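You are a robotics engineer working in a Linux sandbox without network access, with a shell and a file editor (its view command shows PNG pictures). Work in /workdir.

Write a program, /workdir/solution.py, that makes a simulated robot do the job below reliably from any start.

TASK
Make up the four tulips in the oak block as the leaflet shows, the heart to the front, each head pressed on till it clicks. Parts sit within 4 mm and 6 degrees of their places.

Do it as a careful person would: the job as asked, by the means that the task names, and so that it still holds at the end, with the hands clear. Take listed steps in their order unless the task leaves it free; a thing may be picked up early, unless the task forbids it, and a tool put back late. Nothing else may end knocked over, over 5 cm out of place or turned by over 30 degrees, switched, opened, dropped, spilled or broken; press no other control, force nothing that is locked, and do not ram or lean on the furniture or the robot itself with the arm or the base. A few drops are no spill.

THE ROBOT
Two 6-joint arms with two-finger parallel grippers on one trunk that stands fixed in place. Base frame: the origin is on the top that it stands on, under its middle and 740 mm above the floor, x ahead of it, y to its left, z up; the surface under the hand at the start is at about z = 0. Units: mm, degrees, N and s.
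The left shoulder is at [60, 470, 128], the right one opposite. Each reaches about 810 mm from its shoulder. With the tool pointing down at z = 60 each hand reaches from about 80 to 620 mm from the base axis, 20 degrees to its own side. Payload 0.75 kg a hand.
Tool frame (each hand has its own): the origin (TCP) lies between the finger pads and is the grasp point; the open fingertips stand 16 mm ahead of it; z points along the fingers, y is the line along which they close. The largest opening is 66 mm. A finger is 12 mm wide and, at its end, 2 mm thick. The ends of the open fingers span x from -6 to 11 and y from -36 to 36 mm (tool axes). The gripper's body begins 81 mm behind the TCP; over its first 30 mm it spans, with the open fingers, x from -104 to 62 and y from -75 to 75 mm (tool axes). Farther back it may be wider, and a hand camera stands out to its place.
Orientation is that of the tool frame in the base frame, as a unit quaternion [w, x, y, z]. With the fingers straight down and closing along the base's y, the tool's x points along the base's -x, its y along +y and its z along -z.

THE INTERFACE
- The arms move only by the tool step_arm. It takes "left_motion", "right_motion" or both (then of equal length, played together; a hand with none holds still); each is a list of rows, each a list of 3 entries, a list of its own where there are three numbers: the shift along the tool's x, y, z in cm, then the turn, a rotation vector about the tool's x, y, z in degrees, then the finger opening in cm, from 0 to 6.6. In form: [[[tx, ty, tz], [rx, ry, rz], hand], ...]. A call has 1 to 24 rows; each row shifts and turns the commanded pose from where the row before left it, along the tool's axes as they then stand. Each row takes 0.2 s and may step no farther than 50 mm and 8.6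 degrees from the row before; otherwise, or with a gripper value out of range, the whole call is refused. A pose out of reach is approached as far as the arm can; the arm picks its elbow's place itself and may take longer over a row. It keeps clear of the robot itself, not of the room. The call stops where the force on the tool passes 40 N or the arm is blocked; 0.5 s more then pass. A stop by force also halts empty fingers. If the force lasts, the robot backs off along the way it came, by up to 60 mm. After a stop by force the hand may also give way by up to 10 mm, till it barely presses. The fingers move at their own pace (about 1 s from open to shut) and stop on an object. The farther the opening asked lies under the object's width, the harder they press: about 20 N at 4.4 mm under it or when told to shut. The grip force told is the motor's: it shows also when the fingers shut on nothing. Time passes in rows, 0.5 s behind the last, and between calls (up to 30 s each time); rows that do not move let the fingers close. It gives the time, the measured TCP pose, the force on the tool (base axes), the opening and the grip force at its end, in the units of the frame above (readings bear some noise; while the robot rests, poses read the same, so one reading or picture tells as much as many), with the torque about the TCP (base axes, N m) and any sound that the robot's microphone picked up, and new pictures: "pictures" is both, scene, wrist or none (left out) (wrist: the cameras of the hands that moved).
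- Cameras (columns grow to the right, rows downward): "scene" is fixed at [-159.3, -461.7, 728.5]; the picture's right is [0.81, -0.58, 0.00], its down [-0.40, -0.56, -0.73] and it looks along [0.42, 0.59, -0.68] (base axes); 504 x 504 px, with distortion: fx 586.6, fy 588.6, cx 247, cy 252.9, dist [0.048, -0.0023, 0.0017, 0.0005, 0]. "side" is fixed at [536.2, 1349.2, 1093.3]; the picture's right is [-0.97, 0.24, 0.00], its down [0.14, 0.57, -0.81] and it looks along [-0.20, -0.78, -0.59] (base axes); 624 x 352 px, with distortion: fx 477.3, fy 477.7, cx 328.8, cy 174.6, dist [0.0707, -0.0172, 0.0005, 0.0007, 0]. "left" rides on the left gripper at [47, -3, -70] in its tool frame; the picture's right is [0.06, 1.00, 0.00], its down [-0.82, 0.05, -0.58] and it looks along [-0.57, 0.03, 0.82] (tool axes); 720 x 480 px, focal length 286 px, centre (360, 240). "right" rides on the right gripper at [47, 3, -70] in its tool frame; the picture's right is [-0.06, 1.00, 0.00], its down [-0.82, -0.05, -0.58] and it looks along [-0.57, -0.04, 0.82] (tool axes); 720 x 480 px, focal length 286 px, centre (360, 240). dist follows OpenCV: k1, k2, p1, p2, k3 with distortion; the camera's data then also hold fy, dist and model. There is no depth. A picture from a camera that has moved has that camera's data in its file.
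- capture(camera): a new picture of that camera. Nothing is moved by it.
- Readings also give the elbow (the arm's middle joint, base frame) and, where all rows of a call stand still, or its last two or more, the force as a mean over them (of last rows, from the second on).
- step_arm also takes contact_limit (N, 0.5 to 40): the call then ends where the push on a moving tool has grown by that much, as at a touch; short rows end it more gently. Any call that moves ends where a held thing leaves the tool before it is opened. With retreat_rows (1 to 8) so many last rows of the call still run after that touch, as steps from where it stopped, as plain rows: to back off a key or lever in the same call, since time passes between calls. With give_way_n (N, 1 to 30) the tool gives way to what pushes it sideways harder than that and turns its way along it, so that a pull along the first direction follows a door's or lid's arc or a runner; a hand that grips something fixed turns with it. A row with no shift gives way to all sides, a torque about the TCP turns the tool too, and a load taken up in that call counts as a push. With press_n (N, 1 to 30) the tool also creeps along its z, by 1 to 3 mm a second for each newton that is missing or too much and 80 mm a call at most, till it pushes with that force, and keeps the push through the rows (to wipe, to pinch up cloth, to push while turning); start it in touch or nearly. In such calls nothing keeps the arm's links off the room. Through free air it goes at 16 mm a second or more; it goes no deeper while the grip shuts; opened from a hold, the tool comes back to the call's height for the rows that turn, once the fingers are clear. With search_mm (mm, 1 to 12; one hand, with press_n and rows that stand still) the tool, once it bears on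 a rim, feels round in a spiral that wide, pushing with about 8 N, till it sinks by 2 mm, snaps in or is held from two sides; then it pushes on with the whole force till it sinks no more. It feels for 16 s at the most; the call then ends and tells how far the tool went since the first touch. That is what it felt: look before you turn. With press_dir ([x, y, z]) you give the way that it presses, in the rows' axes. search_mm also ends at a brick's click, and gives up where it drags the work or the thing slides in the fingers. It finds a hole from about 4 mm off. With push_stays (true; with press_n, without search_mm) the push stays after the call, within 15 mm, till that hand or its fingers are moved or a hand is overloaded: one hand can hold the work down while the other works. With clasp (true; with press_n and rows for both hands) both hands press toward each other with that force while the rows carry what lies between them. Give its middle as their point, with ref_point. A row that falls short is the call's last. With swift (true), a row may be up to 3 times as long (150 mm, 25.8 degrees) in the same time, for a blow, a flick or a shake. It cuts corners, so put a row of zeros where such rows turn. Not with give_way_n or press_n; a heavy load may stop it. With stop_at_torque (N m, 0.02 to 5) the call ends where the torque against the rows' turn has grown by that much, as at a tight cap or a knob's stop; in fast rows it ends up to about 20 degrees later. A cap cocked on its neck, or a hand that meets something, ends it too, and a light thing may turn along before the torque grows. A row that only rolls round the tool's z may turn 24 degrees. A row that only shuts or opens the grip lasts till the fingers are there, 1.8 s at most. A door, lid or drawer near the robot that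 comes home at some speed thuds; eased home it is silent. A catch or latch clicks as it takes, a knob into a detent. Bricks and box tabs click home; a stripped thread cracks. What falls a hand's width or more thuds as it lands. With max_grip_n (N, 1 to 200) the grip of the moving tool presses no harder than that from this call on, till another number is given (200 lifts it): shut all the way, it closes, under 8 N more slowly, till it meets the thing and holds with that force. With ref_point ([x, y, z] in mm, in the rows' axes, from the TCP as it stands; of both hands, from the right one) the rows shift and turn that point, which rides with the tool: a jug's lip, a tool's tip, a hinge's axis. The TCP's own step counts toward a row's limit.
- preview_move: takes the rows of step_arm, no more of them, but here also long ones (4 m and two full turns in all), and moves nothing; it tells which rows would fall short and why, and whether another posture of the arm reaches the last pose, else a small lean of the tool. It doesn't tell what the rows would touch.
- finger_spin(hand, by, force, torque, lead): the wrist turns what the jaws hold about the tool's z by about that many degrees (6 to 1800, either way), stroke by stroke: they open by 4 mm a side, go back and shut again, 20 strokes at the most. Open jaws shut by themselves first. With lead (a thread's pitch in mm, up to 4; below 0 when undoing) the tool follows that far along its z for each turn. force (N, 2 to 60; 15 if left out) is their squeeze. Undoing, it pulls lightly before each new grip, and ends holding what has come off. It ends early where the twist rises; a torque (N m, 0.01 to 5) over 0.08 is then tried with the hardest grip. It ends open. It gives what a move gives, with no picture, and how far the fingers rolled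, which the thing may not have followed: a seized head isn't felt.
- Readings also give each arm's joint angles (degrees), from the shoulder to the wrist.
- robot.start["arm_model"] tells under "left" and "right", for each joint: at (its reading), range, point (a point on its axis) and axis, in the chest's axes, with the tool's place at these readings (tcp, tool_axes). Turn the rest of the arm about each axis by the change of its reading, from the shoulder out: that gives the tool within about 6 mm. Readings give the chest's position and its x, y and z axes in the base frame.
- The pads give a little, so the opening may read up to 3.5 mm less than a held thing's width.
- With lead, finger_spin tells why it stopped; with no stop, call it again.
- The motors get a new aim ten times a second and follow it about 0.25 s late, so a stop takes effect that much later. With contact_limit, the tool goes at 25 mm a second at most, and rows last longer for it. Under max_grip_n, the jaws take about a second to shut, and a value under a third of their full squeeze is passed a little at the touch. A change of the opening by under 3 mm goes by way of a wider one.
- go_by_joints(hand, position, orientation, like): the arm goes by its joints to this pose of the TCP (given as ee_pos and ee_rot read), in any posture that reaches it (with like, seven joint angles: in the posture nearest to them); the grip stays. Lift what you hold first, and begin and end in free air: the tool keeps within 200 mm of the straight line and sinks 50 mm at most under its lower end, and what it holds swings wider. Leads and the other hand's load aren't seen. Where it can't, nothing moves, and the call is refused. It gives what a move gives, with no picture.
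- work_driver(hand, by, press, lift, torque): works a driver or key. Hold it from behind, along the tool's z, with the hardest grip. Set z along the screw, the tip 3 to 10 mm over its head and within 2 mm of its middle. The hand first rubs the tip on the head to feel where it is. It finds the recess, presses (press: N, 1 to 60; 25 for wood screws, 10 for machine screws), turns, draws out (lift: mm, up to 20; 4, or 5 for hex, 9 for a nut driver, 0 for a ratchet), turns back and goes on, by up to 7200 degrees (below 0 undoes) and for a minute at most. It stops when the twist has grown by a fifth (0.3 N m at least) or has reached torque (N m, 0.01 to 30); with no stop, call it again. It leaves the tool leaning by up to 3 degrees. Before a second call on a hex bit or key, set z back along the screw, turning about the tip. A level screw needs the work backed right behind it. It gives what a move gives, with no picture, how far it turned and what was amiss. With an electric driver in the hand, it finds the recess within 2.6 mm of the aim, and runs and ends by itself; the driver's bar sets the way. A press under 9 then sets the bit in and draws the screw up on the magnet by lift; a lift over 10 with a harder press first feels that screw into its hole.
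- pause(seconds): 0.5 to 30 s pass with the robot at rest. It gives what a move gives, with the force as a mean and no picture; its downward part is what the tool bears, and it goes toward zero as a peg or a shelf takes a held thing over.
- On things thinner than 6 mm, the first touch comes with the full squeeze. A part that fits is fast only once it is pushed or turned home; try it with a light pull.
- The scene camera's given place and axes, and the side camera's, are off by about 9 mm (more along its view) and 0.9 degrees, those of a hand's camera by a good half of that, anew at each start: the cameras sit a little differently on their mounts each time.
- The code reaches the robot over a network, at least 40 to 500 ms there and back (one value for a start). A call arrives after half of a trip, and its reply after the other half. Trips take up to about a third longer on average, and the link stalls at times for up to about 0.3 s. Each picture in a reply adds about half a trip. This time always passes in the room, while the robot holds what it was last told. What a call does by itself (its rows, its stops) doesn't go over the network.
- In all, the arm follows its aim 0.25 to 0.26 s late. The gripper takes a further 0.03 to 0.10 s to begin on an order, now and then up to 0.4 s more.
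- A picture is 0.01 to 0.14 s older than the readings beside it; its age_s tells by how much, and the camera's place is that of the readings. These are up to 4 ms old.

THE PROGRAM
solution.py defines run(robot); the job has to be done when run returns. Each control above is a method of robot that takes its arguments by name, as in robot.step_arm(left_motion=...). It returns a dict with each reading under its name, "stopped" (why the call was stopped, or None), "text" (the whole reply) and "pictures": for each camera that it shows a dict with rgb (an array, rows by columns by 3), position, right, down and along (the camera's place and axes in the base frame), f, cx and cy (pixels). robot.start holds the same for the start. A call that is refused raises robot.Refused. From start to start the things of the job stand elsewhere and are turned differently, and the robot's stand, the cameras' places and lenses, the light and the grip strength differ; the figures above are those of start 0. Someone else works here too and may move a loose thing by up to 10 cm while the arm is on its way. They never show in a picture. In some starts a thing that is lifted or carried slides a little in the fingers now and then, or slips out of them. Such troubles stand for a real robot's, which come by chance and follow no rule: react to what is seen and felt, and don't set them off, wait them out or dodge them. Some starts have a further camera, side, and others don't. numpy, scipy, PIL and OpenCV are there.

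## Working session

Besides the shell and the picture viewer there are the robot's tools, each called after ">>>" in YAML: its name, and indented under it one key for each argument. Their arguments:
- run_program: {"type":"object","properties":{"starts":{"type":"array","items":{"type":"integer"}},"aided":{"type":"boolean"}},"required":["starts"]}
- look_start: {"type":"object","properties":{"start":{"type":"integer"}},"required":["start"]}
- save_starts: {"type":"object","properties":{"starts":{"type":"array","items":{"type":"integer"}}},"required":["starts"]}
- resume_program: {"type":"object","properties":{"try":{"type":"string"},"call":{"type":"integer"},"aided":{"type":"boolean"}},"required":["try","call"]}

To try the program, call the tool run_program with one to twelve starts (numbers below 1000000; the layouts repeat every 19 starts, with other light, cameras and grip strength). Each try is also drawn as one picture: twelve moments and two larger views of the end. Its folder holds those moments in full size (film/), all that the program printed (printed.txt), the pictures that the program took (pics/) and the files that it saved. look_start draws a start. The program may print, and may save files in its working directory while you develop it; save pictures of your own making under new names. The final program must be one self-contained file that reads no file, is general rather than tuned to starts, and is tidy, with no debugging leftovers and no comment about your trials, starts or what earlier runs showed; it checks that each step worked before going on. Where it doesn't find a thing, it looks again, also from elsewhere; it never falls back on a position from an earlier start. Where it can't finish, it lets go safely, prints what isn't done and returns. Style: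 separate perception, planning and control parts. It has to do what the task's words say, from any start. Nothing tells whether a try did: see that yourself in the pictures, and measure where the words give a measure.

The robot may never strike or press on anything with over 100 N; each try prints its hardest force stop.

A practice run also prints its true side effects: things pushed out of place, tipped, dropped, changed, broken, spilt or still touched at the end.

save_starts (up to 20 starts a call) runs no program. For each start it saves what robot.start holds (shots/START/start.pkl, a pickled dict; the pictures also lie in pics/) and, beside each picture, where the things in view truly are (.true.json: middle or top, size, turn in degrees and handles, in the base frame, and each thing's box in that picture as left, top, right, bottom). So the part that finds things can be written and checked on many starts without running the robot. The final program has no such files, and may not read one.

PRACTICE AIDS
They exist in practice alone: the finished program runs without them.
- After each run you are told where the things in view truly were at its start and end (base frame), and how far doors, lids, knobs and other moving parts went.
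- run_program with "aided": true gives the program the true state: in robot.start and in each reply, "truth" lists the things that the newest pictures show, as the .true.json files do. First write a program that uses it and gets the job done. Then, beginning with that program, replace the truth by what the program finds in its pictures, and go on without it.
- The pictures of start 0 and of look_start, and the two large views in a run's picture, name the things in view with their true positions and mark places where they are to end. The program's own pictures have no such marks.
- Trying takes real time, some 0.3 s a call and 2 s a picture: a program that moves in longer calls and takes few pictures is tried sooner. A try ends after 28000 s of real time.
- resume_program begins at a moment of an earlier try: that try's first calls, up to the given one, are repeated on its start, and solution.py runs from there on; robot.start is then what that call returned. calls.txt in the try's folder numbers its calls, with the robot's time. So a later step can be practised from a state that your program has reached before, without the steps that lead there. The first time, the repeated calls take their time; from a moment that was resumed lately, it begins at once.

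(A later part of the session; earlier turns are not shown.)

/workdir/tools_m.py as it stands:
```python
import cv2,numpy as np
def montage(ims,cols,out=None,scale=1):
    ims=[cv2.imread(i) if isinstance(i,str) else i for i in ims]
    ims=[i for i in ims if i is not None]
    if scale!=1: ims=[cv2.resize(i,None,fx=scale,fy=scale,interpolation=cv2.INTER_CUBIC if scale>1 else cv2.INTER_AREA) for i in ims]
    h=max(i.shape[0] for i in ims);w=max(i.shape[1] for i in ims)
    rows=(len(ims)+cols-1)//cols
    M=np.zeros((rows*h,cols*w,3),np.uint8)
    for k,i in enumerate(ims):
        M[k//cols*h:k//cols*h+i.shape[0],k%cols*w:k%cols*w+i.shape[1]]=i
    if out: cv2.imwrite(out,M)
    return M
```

View /workdir/tmp/a.png

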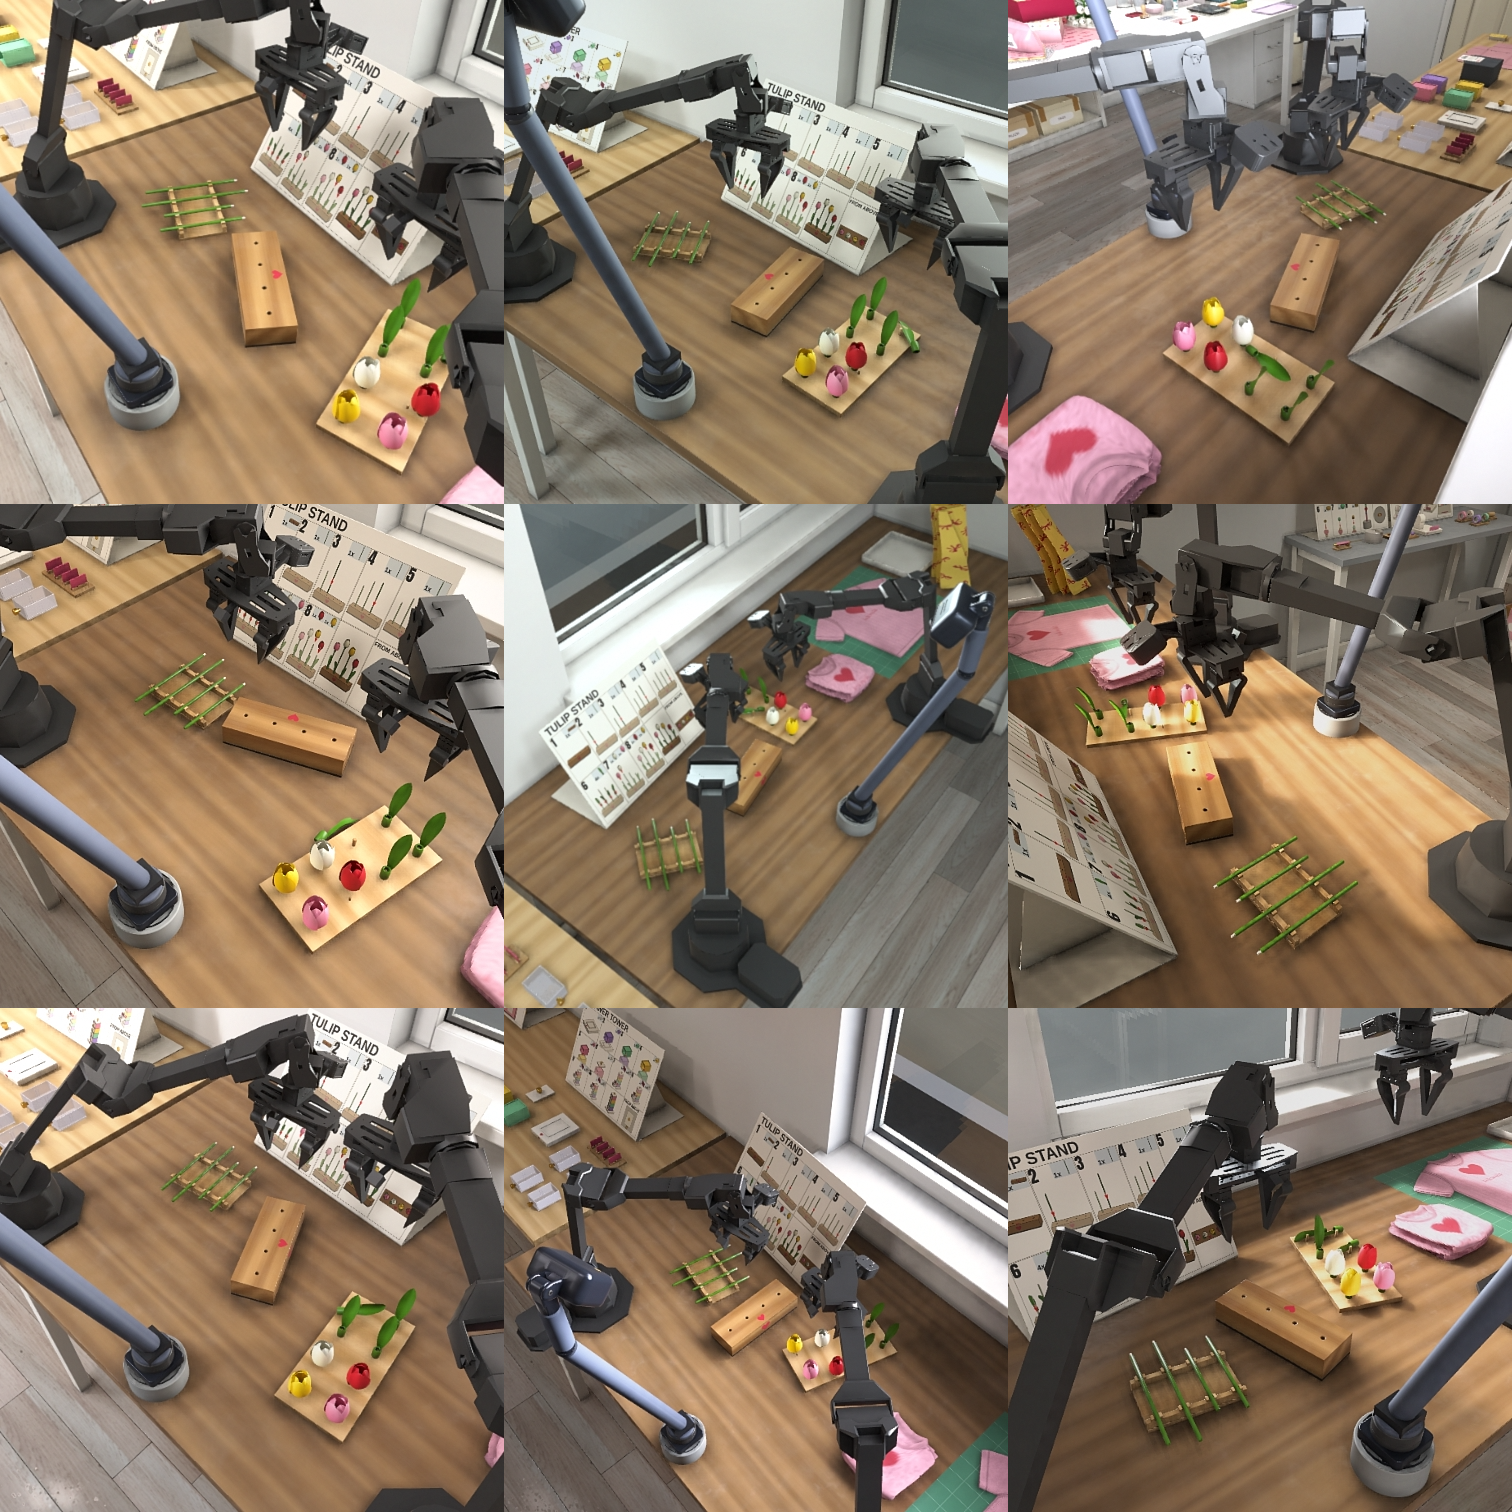

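View /workdir/tmp/b.png

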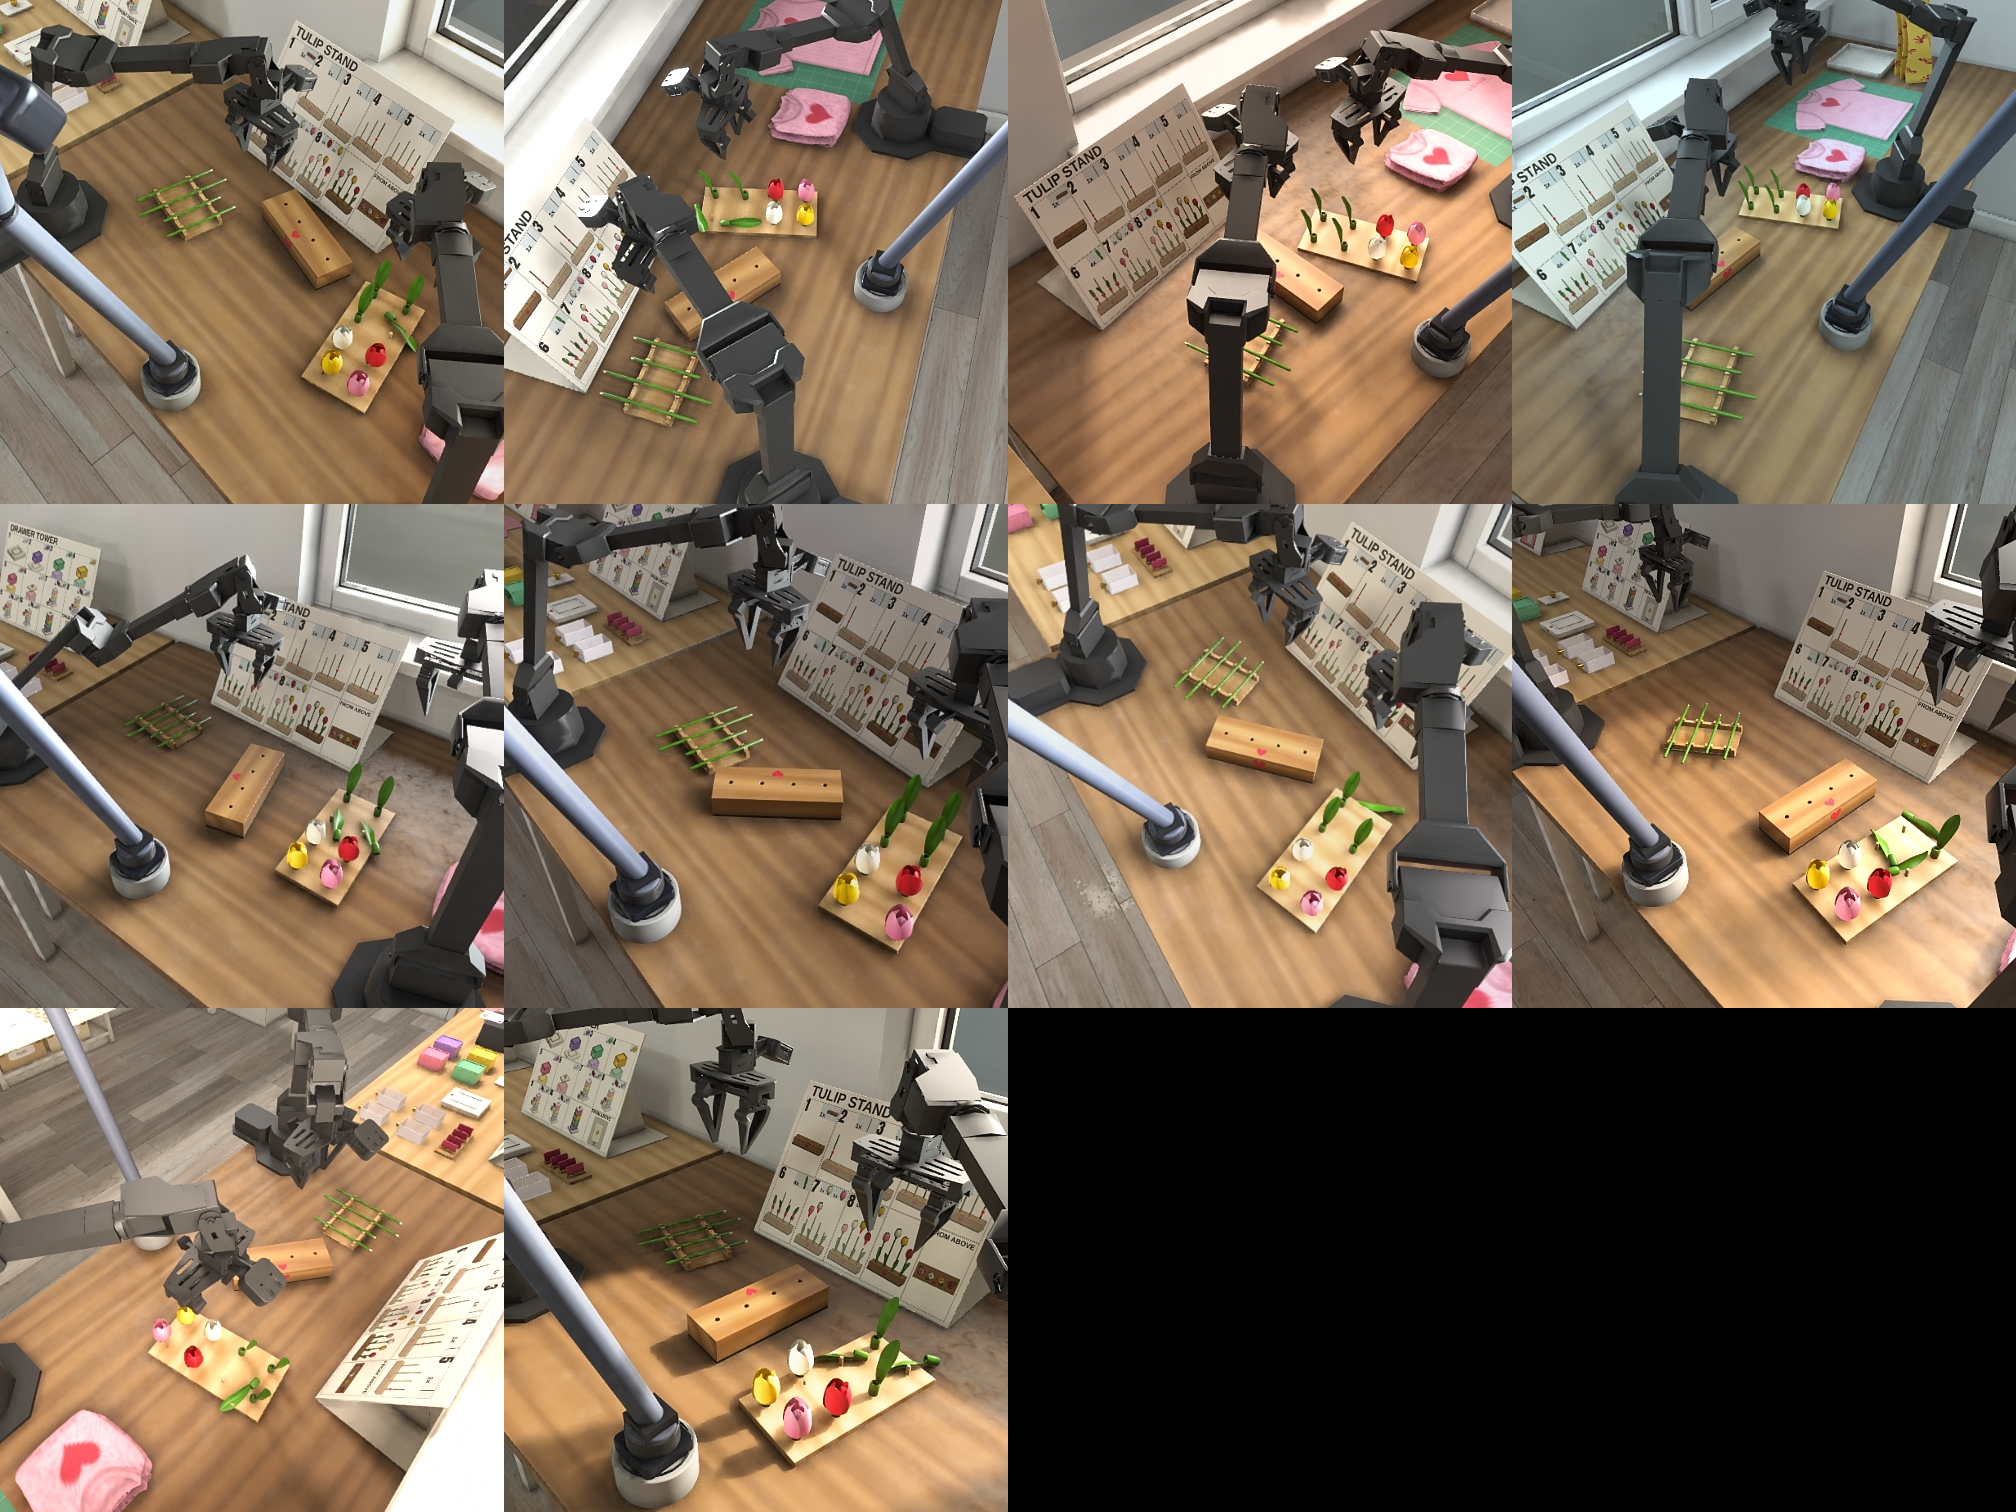

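```bash
cd /workdir; python3 -c "
from tools_m import *
montage([cv2.imread(f'shots/{i}/pics/000_left.png')[::-1,::-1] for i in range(0,6)],2,'tmp/a.png')
"
```

```text
(no output)
```

View /workdir/tmp/a.png

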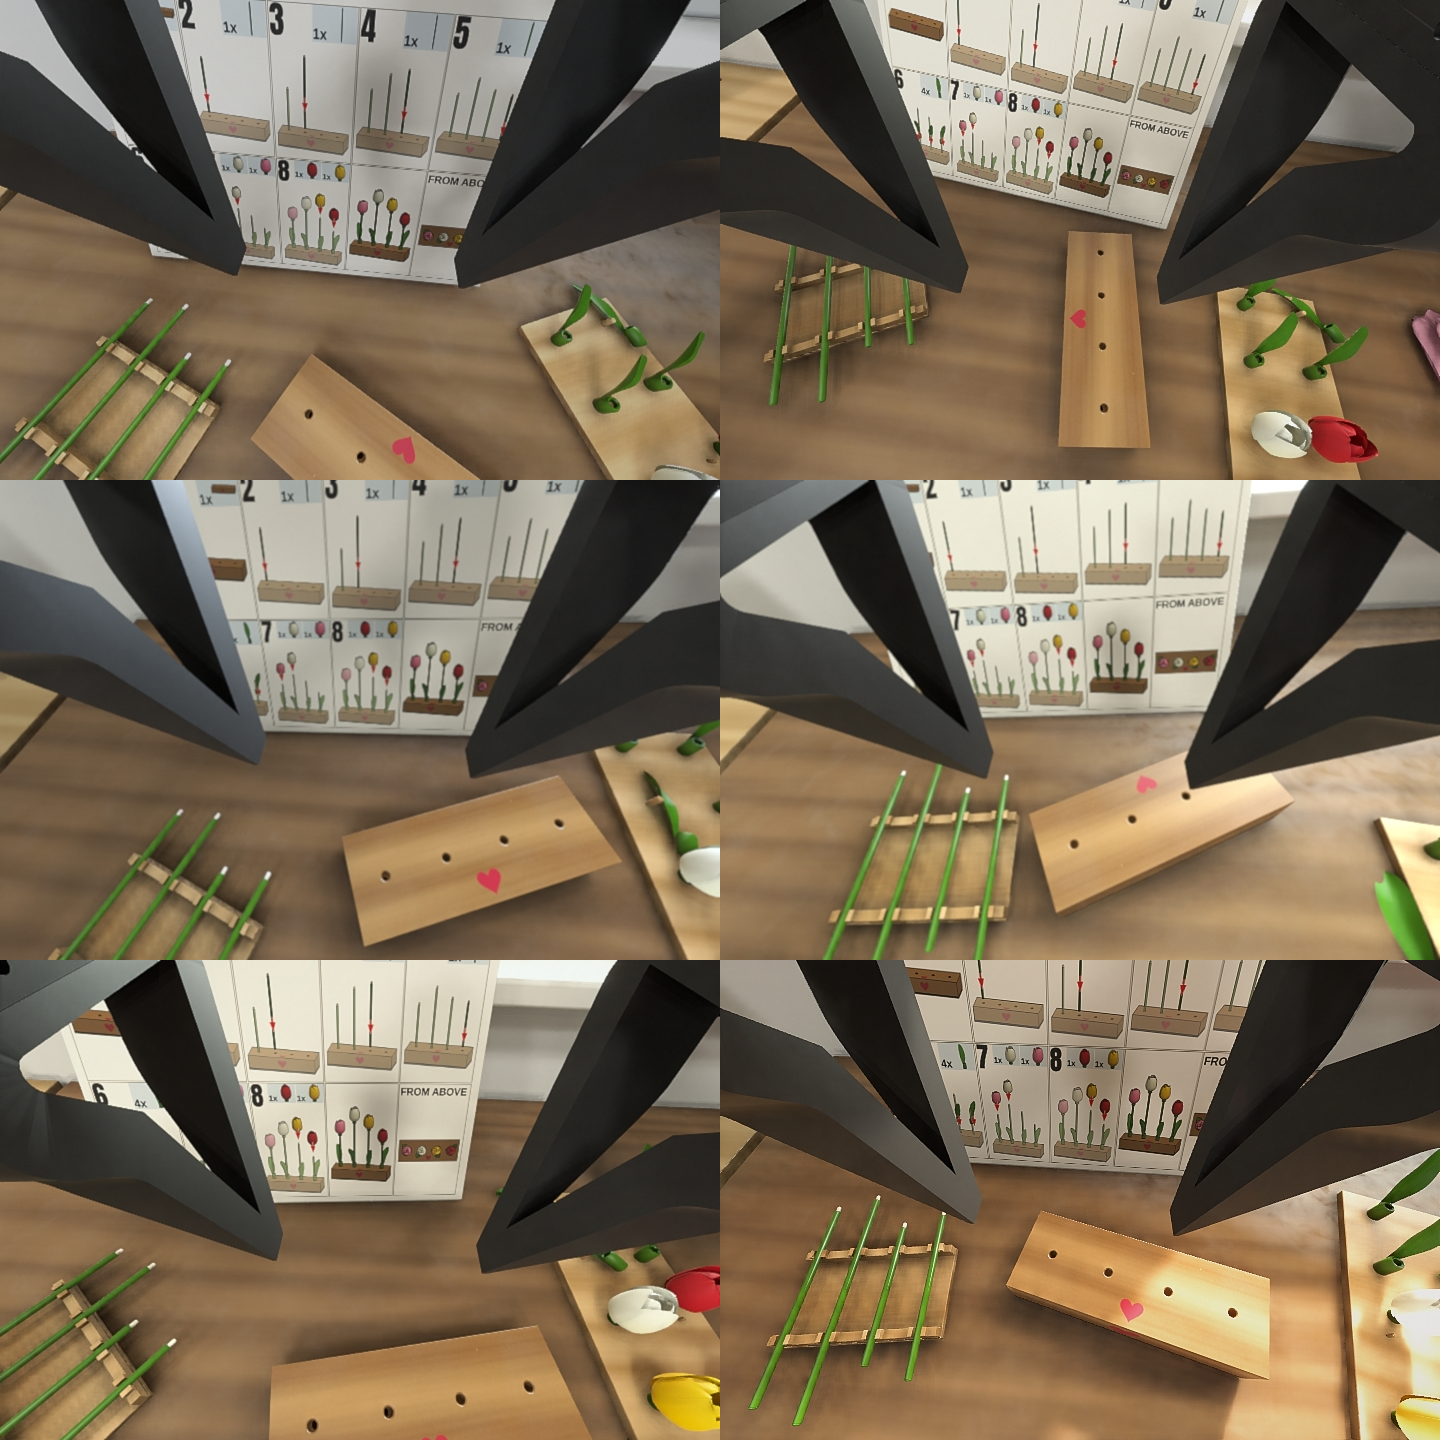

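>>> look_start:
  start: 14

```text
time_s: 0.0
left_ee_pos: [330.8, 128.3, 258.2]
left_ee_rot: [-0.003, 0.0, 1.0, 0.004]
left_force: [-0.1, -0.6, -0.2]
left_wrist_torque: [0.02, -0.03, -0.01]
left_gripper_width: 66.0
left_finger_force: 0.0
left_joint angles: [51.6, 16.9, 0.0, 61.5, 0.0, 102.2, 51.6]
left_elbow: [148.2, 356.8, 397.9]
right_ee_pos: [364.7, -204.4, 228.1]
right_ee_rot: [-0.005, -0.001, 1.0, -0.004]
right_force: [0.6, 0.1, -0.3]
right_wrist_torque: [0.0, -0.03, -0.02]
right_gripper_width: 66.1
right_finger_force: 0.1
right_joint angles: [41.1, 9.3, 0.0, 78.1, 0.0, 93.3, 41.0]
right_elbow: [142.5, -401.9, 413.5]
chest position: [-0.1, 0.1, 127.9]
chest axes: [[1.0, 0.0, 0.0], [0.0, 1.0, 0.0], [0.0, 0.0, 1.0]]
pictures: runs/002_start14/pics/000_scene.png, runs/002_start14/pics/000_right.png, runs/002_start14/pics/000_left.png, runs/002_start14/pics/000_side.png
```

```bash
cd /workdir; mkdir -p src; cat > src/base0.py <<'E'
import numpy as np, math, pickle, os
from scipy.spatial.transform import Rotation as Rot
np.set_printoptions(precision=2, suppress=True, linewidth=160)
def q2R(q): return Rot.from_quat([q[1],q[2],q[3],q[0]]).as_matrix()
def R2q(R):
    q=Rot.from_matrix(R).as_quat(); return [float(q[3]),float(q[0]),float(q[1]),float(q[2])]
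def rv(v): return Rot.from_rotvec(np.radians(v)).as_matrix()
def logR(R): return np.degrees(Rot.from_matrix(R).as_rotvec())
DOWN=np.diag([-1.,1,-1])
def ori(yaw,pitch,roll=0):
    return rv([0,0,yaw])@rv([0,-pitch,0])@DOWN@rv([0,0,roll])
LOG=[]
class Arm:
    def __init__(s,robot,side):
        s.robot=robot; s.side=side; s.read(robot.start); s.cp=s.p.copy(); s.cR=s.R.copy(); s.grip=66.
    def read(s,r):
        s.last=r
        s.p=np.array(r[s.side+'_ee_pos'],float); s.R=q2R(r[s.side+'_ee_rot'])
    def rows(s,p,R,step=40,turn=8,grip=None):
        g=s.grip if grip is None else grip
        w=logR(s.cR.T@R); d=np.array(p,float)-s.cp
        n=max(1,int(math.ceil(max(np.linalg.norm(d)/step,np.linalg.norm(w)/turn))))
        out=[]
        for i in range(n):
            out.append([list(map(float,s.cR.T@d/n/10)),list(map(float,w/n)),g/10])
            s.cR=s.cR@rv(w/n)
        s.cp=np.array(p,float); s.grip=g
        return out
    def go(s,p,R,step=40,turn=8,grip=None,still=0,tag='',**kw):
        rows=s.rows(p,R,step,turn,grip)+[[[0,0,0],[0,0,0],s.grip/10]]*still
        while rows:
            k=dict(kw)
            if len(rows)>24: k.pop('pictures',None)
            r=s.robot.step_arm(**{s.side+'_motion':rows[:24]},**k); rows=rows[24:]
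            s.read(r)
            if r['stopped']: break
        print(tag,s.side,'t',r['time_s'],'cmd',s.cp,'err',s.p-s.cp,'rerr',logR(s.R@s.cR.T),'F',r[s.side+'_force'],'w',r[s.side+'_gripper_width'],r[s.side+'_finger_force'],'q',r[s.side+'_joint angles'],r['stopped'])
        LOG.append(dict(r,tag=tag,side=s.side,cp=s.cp.copy(),cR=s.cR.copy()))
        return r
def savelog():
    pickle.dump(LOG,open('log.pkl','wb'))
E
cat > src/e1.py <<'E'
def run(robot):
    print(os.getcwd(), os.listdir('.'), os.path.exists('/workdir/src'), os.cpu_count())
    L=Arm(robot,'left'); Rr=Arm(robot,'right')
    T={t['name']:t for t in robot.start['truth']} if isinstance(robot.start.get('truth'),list) else None
    print(robot.start.get('truth'))
    r=Rr.go([300,-330,250],DOWN)
    print(r['text'])
    lx,ly=548,169
    for y in (ly+150,ly+75,ly,ly-75,ly-150):
        for z,x in ((215,470),(130,420)):
            r=L.go([x,y,z],ori(0,45),pictures='wrist')
    print(r['text'])
    L.go([300,200,270],DOWN,pictures='both')
    savelog()
E
cat src/base0.py src/e1.py > solution.py
```

```text
(no output)
```

>>> run_program:
  starts: [0]
  aided: true

```text
start 0: the program ran to its end; ended at 22 s after 12 calls; force stops 0; side effects: none; picture: runs/003_start0/film.png
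truly, at the start (base frame, mm): oak block middle [258.0, 71.0, 22.0], turned 62.0 degrees; short stem middle [261.0, 261.0, 21.0], turned -111.0 degrees; tulip leaf middle [342.0, -136.0, 51.0], turned -68.0 degrees; longest stem middle [290.0, 336.0, 21.0], turned -111.0 degrees; tulip leaf middle [367.0, -198.0, 51.0], turned -68.0 degrees; long stem middle [304.0, 373.0, 21.0], turned -111.0 degrees; tulip leaf middle [404.0, -112.0, 51.0], turned -68.0 degrees; shortest stem middle [275.0, 298.0, 21.0], turned -111.0 degrees; tulip leaf middle [430.0, -183.0, 14.0], turned -60.0 degrees; pink tulip head middle [232.0, -251.0, 39.0], turned 112.0 degrees; white tulip head middle [268.0, -165.0, 39.0], turned 112.0 degrees; yellow tulip head middle [207.0, -190.0, 39.0], turned 112.0 degrees; red tulip head middle [303.0, -243.0, 39.0], turned -132.0 degrees; peg board middle [311.0, -183.0, 13.0], turned -68.0 degrees; leaflet middle [548.0, 169.0, 133.0], turned -90.0 degrees; folded pink t-shirt middle [265.0, -420.0, 30.0], turned -89.0 degrees
truly, at the end (base frame, mm): oak block middle [258.0, 71.0, 22.0], turned 62.0 degrees; short stem middle [261.0, 261.0, 21.0], turned -111.0 degrees; tulip leaf middle [342.0, -136.0, 51.0], turned -68.0 degrees; longest stem middle [290.0, 336.0, 21.0], turned -111.0 degrees; tulip leaf middle [367.0, -198.0, 51.0], turned -68.0 degrees; long stem middle [304.0, 373.0, 21.0], turned -111.0 degrees; tulip leaf middle [404.0, -112.0, 51.0], turned -68.0 degrees; shortest stem middle [275.0, 298.0, 21.0], turned -111.0 degrees; tulip leaf middle [430.0, -183.0, 14.0], turned -60.0 degrees; pink tulip head middle [232.0, -251.0, 39.0], turned 112.0 degrees; white tulip head middle [268.0, -165.0, 39.0], turned 112.0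 degrees; yellow tulip head middle [207.0, -190.0, 39.0], turned 112.0 degrees; red tulip head middle [303.0, -243.0, 39.0], turned -132.0 degrees; folded pink t-shirt middle [265.0, -420.0, 30.0], turned -89.0 degrees; folded pink t-shirt middle [273.0, -417.0, 10.0], turned -91.0 degrees; peg board middle [311.0, -183.0, 13.0], turned -68.0 degrees
md [470. 319. 215.] err [ 0.2 -2.1 -6.5] rerr [0.02 1.42 0.26] F [8.8, -7.3, 2.7] w 65.8 0.0 q [29.4, -6.8, 0.0, 112.3, -32.3, 39.5, 48.2] None
 left t 5.7 cmd [420. 319. 130.] err [ 2.4  0.4 -1.5] rerr [-0.46  0.44  0.8 ] F [7.2, -4.2, -0.5] w 65.8 0.0 q [34.2, -8.1, 0.0, 130.8, -53.9, 29.3, 76.8] None
 left t 7.5 cmd [470. 244. 215.] err [-2.   3.3  1.5] rerr [-0.64 -0.13  0.35] F [-7.6, 7.2, -3.3] w 65.8 0.1 q [39.8, -0.8, 0.0, 104.5, -38.9, 45.7, 60.4] None
 left t 9.0 cmd [420. 244. 130.] err [ 1.8 -0.6  7.3] rerr [-0.82 -0.28  0.78] F [2.0, -3.3, 4.4] w 65.8 0.1 q [45.8, -0.7, 0.0, 120.8, -54.6, 38.5, 84.7] None
 left t 10.8 cmd [470. 169. 215.] err [-1.3  2.6  2.7] rerr [-0.49 -0.13  0.29] F [-6.8, 8.4, -3.8] w 65.8 0.1 q [48.1, 9.0, 0.0, 91.8, -40.9, 53.2, 66.1] None
 left t 12.4 cmd [420. 169. 130.] err [2.5 0.1 6.9] rerr [-0.67 -0.18  0.72] F [3.2, -3.6, 3.2] w 65.8 0.1 q [53.7, 9.1, 0.0, 108.1, -52.6, 45.9, 87.1] None
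 left t 14.3 cmd [470.  94. 215.] err [-1.4  2.6  1.8] rerr [-0.39 -0.03  0.34] F [-7.2, 11.3, -3.7] w 65.8 0.1 q [54.4, 20.4, 0.0, 75.4, -41.0, 61.2, 67.8] None
 left t 15.9 cmd [420.  94. 130.] err [2.7 0.4 0.3] rerr [0.1  0.33 0.66] F [5.2, -7.4, 2.3] w 65.8 0.1 q [59.5, 20.6, 0.0, 92.1, -49.5, 53.4, 85.9] None
 left t 17.7 cmd [470.  19. 215.] err [-3.2 -0.1  3.9] rerr [-0.21 -0.03 -0.09] F [-8.7, 14.8, -5.4] w 65.8 0.1 q [59.5, 35.7, 0.0, 49.8, -39.7, 72.2, 64.4] None
 left t 19.3 cmd [420.  19. 130.] err [  0.2  -0.6 -14. ] rerr [1.38 0.8  0.57] F [8.0, -15.5, -1.4] w 65.8 0.0 q [64.1, 34.4, 0.0, 71.6, -46.1, 62.0, 82.3] None
time_s: 19.3
left_ee_pos: [420.2, 18.4, 116.0]
left_ee_rot: [0.376, 0.0, 0.926, 0.013]
left_force: [8.0, -15.5, -1.4]
left_wrist_torque: [0.22, 0.06, 0.18]
left_gripper_width: 65.8
left_finger_force: 0.0
left_joint angles: [64.1, 34.4, 0.0, 71.6, -46.1, 62.0, 82.3]
left_elbow: [155.1, 272.0, 342.3]
right_ee_pos: [302.1, -327.3, 245.9]
right_ee_rot: [-0.003, 0.002, 1.0, 0.0]
right_force: [4.0, 2.1, -0.1]
right_wrist_torque: [0.01, -0.08, -0.04]
right_gripper_width: 66.2
right_finger_force: 0.0
right_joint angles: [30.4, -14.6, 0.0, 102.2, 0.2, 92.6, 30.6]
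right_elbow: [46.2, -478.5, 433.5]
left joints allow a turn about the tool's z of: [250.0, -90.0]
chest position: [-0.2, 0.1, 127.6]
chest axes: [[1.0, 0.0, 0.0], [0.0, 1.0, 0.0], [0.0, 0.0, 1.0]]
 left t 21.9 cmd [300. 200. 270.] err [ 1.  -3.1 -5.7] rerr [ 0.57  0.46 -0.11] F [-0.1, -0.5, -4.6] w 65.8 0.0 q [48.5, 1.9, 0.0, 80.8, 0.1, 98.1, 48.4] None
```

```bash
cd /workdir; ls -R runs/003_start0; head -c 1500 runs/003_start0/printed.txt; cat runs/003_start0/calls.txt | cut -c1-200; ls; python3 -c "
from tools_m import *
import glob
f=sorted(glob.glob('runs/003_start0/pics/*_left.png'))
print(f)
montage([cv2.imread(i)[::-1,::-1] for i in f[1:7]],2,'tmp/a.png')
montage([cv2.imread(i)[::-1,::-1] for i in f[7:]],2,'tmp/b.png')
"
```

```text
runs/003_start0:
calls.txt
film
film.png
log.pkl
pics
printed.txt
solution.py

runs/003_start0/film:
00_0s.png
01_0s.png
02_6s.png
03_6s.png
04_13s.png
05_13s.png
06_20s.png
07_20s.png
08_22s.png
09_22s.png
10_22s.png
11_22s.png

runs/003_start0/pics:
000_left.json
000_left.png
000_right.json
000_right.png
000_scene.json
000_scene.png
000_side.json
000_side.png
002_left.json
002_left.png
003_left.json
003_left.png
005_left.json
005_left.png
006_left.json
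006_left.png
007_left.json
007_left.png
008_left.json
008_left.png
010_left.json
010_left.png
011_left.json
011_left.png
012_left.json
012_left.png
013_left.json
013_left.png
015_left.json
015_left.png
015_scene.json
015_scene.png
/workdir/runs/003_start0 ['.link', 'solution.py', 'printed.txt', 'pics'] True 2
[{'name': 'oak block', 'centre': [258.0, 71.0, 22.0], 'size': [220.0, 80.0, 44.0], 'yaw': 62.0, 'tilt': 0, 'foot_top_z': [0.0, 44.0]}, {'name': 'short stem', 'centre': [261.0, 261.0, 21.0], 'size': [6.0, 6.0, 161.0], 'yaw': -111.0, 'tilt': 90, 'foot_top_z': [17.0, 25.0]}, {'name': 'tulip leaf', 'centre': [342.0, -136.0, 51.0], 'size': [22.0, 37.0, 82.0], 'yaw': -68.0, 'tilt': 3, 'foot_top_z': [9.0, 93.0]}, {'name': 'longest stem', 'centre': [290.0, 336.0, 21.0], 'size': [6.0, 6.0, 211.0], 'yaw': -111.0, 'tilt': 90, 'foot_top_z': [17.0, 25.0]}, {'name': 'tulip leaf', 'centre': [367.0, -198.0, 51.0], 'size': [22.0, 37.0, 82.0], 'yaw': -68.0, 'tilt': 3, 'foot_top_z': [9.0, 93.0]}, {'name': 'long stem', 'centre': [304.0, 373.0, 21.0], 'size': [6.0, 6.0, 186.0], 'yaw': -111.0, 'tilt': 90, 'foot_top_z': [17.0, 25.0]}, {'name': 'tulip leaf', 'centre': [404.0, -112.0, 51.0], 'size': [22.0, 37.0, 82.0], 'yaw': -68.0, 'tilt': 3, 'foot_top_z': [9.0, 93.0]}, {'name': 'shortest stem', 'centre': [275.0, 298.0, 21.0], 'size': [6.0, 6.0, 136.0], 'yaw': -111.0, 'tilt': 90, 'foot_top_z': [17.0, 25.0]}, {'name': 'tulip leaf', 'centre': [430.0, -183.0, 14.0], 'size': [22.0, 37.0, 82.0], 'yaw': -60.0, 'tilt': 78, 'foot_top_z': [-15.0, 43.0]}, {'name': 'pink tulip head', 'centre': [232.0, -251.0, 39.0], 'size': [35.0, 35.0, 58.0], 'yaw': 112.0, 'tilt': 0, 'foot_top_z': [10.0, 68.0]}, {'name': 'white tulip head', 'centr1 1.7 s step_arm
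2 4.1 s step_arm
3 5.7 s step_arm
4 7.5 s step_arm
5 9.0 s step_arm
6 10.8 s step_arm
7 12.4 s step_arm
8 14.3 s step_arm
9 15.9 s step_arm
10 17.7 s step_arm
11 19.3 s step_arm
12 21.9 s step_arm
pics
runs
shots
solution.py
src
start0
tmp
tools_m.py
['runs/003_start0/pics/000_left.png', 'runs/003_start0/pics/002_left.png', 'runs/003_start0/pics/003_left.png', 'runs/003_start0/pics/005_left.png', 'runs/003_start0/pics/006_left.png', 'runs/003_start0/pics/007_left.png', 'runs/003_start0/pics/008_left.png', 'runs/003_start0/pics/010_left.png', 'runs/003_start0/pics/011_left.png', 'runs/003_start0/pics/012_left.png', 'runs/003_start0/pics/013_left.png', 'runs/003_start0/pics/015_left.png']
```

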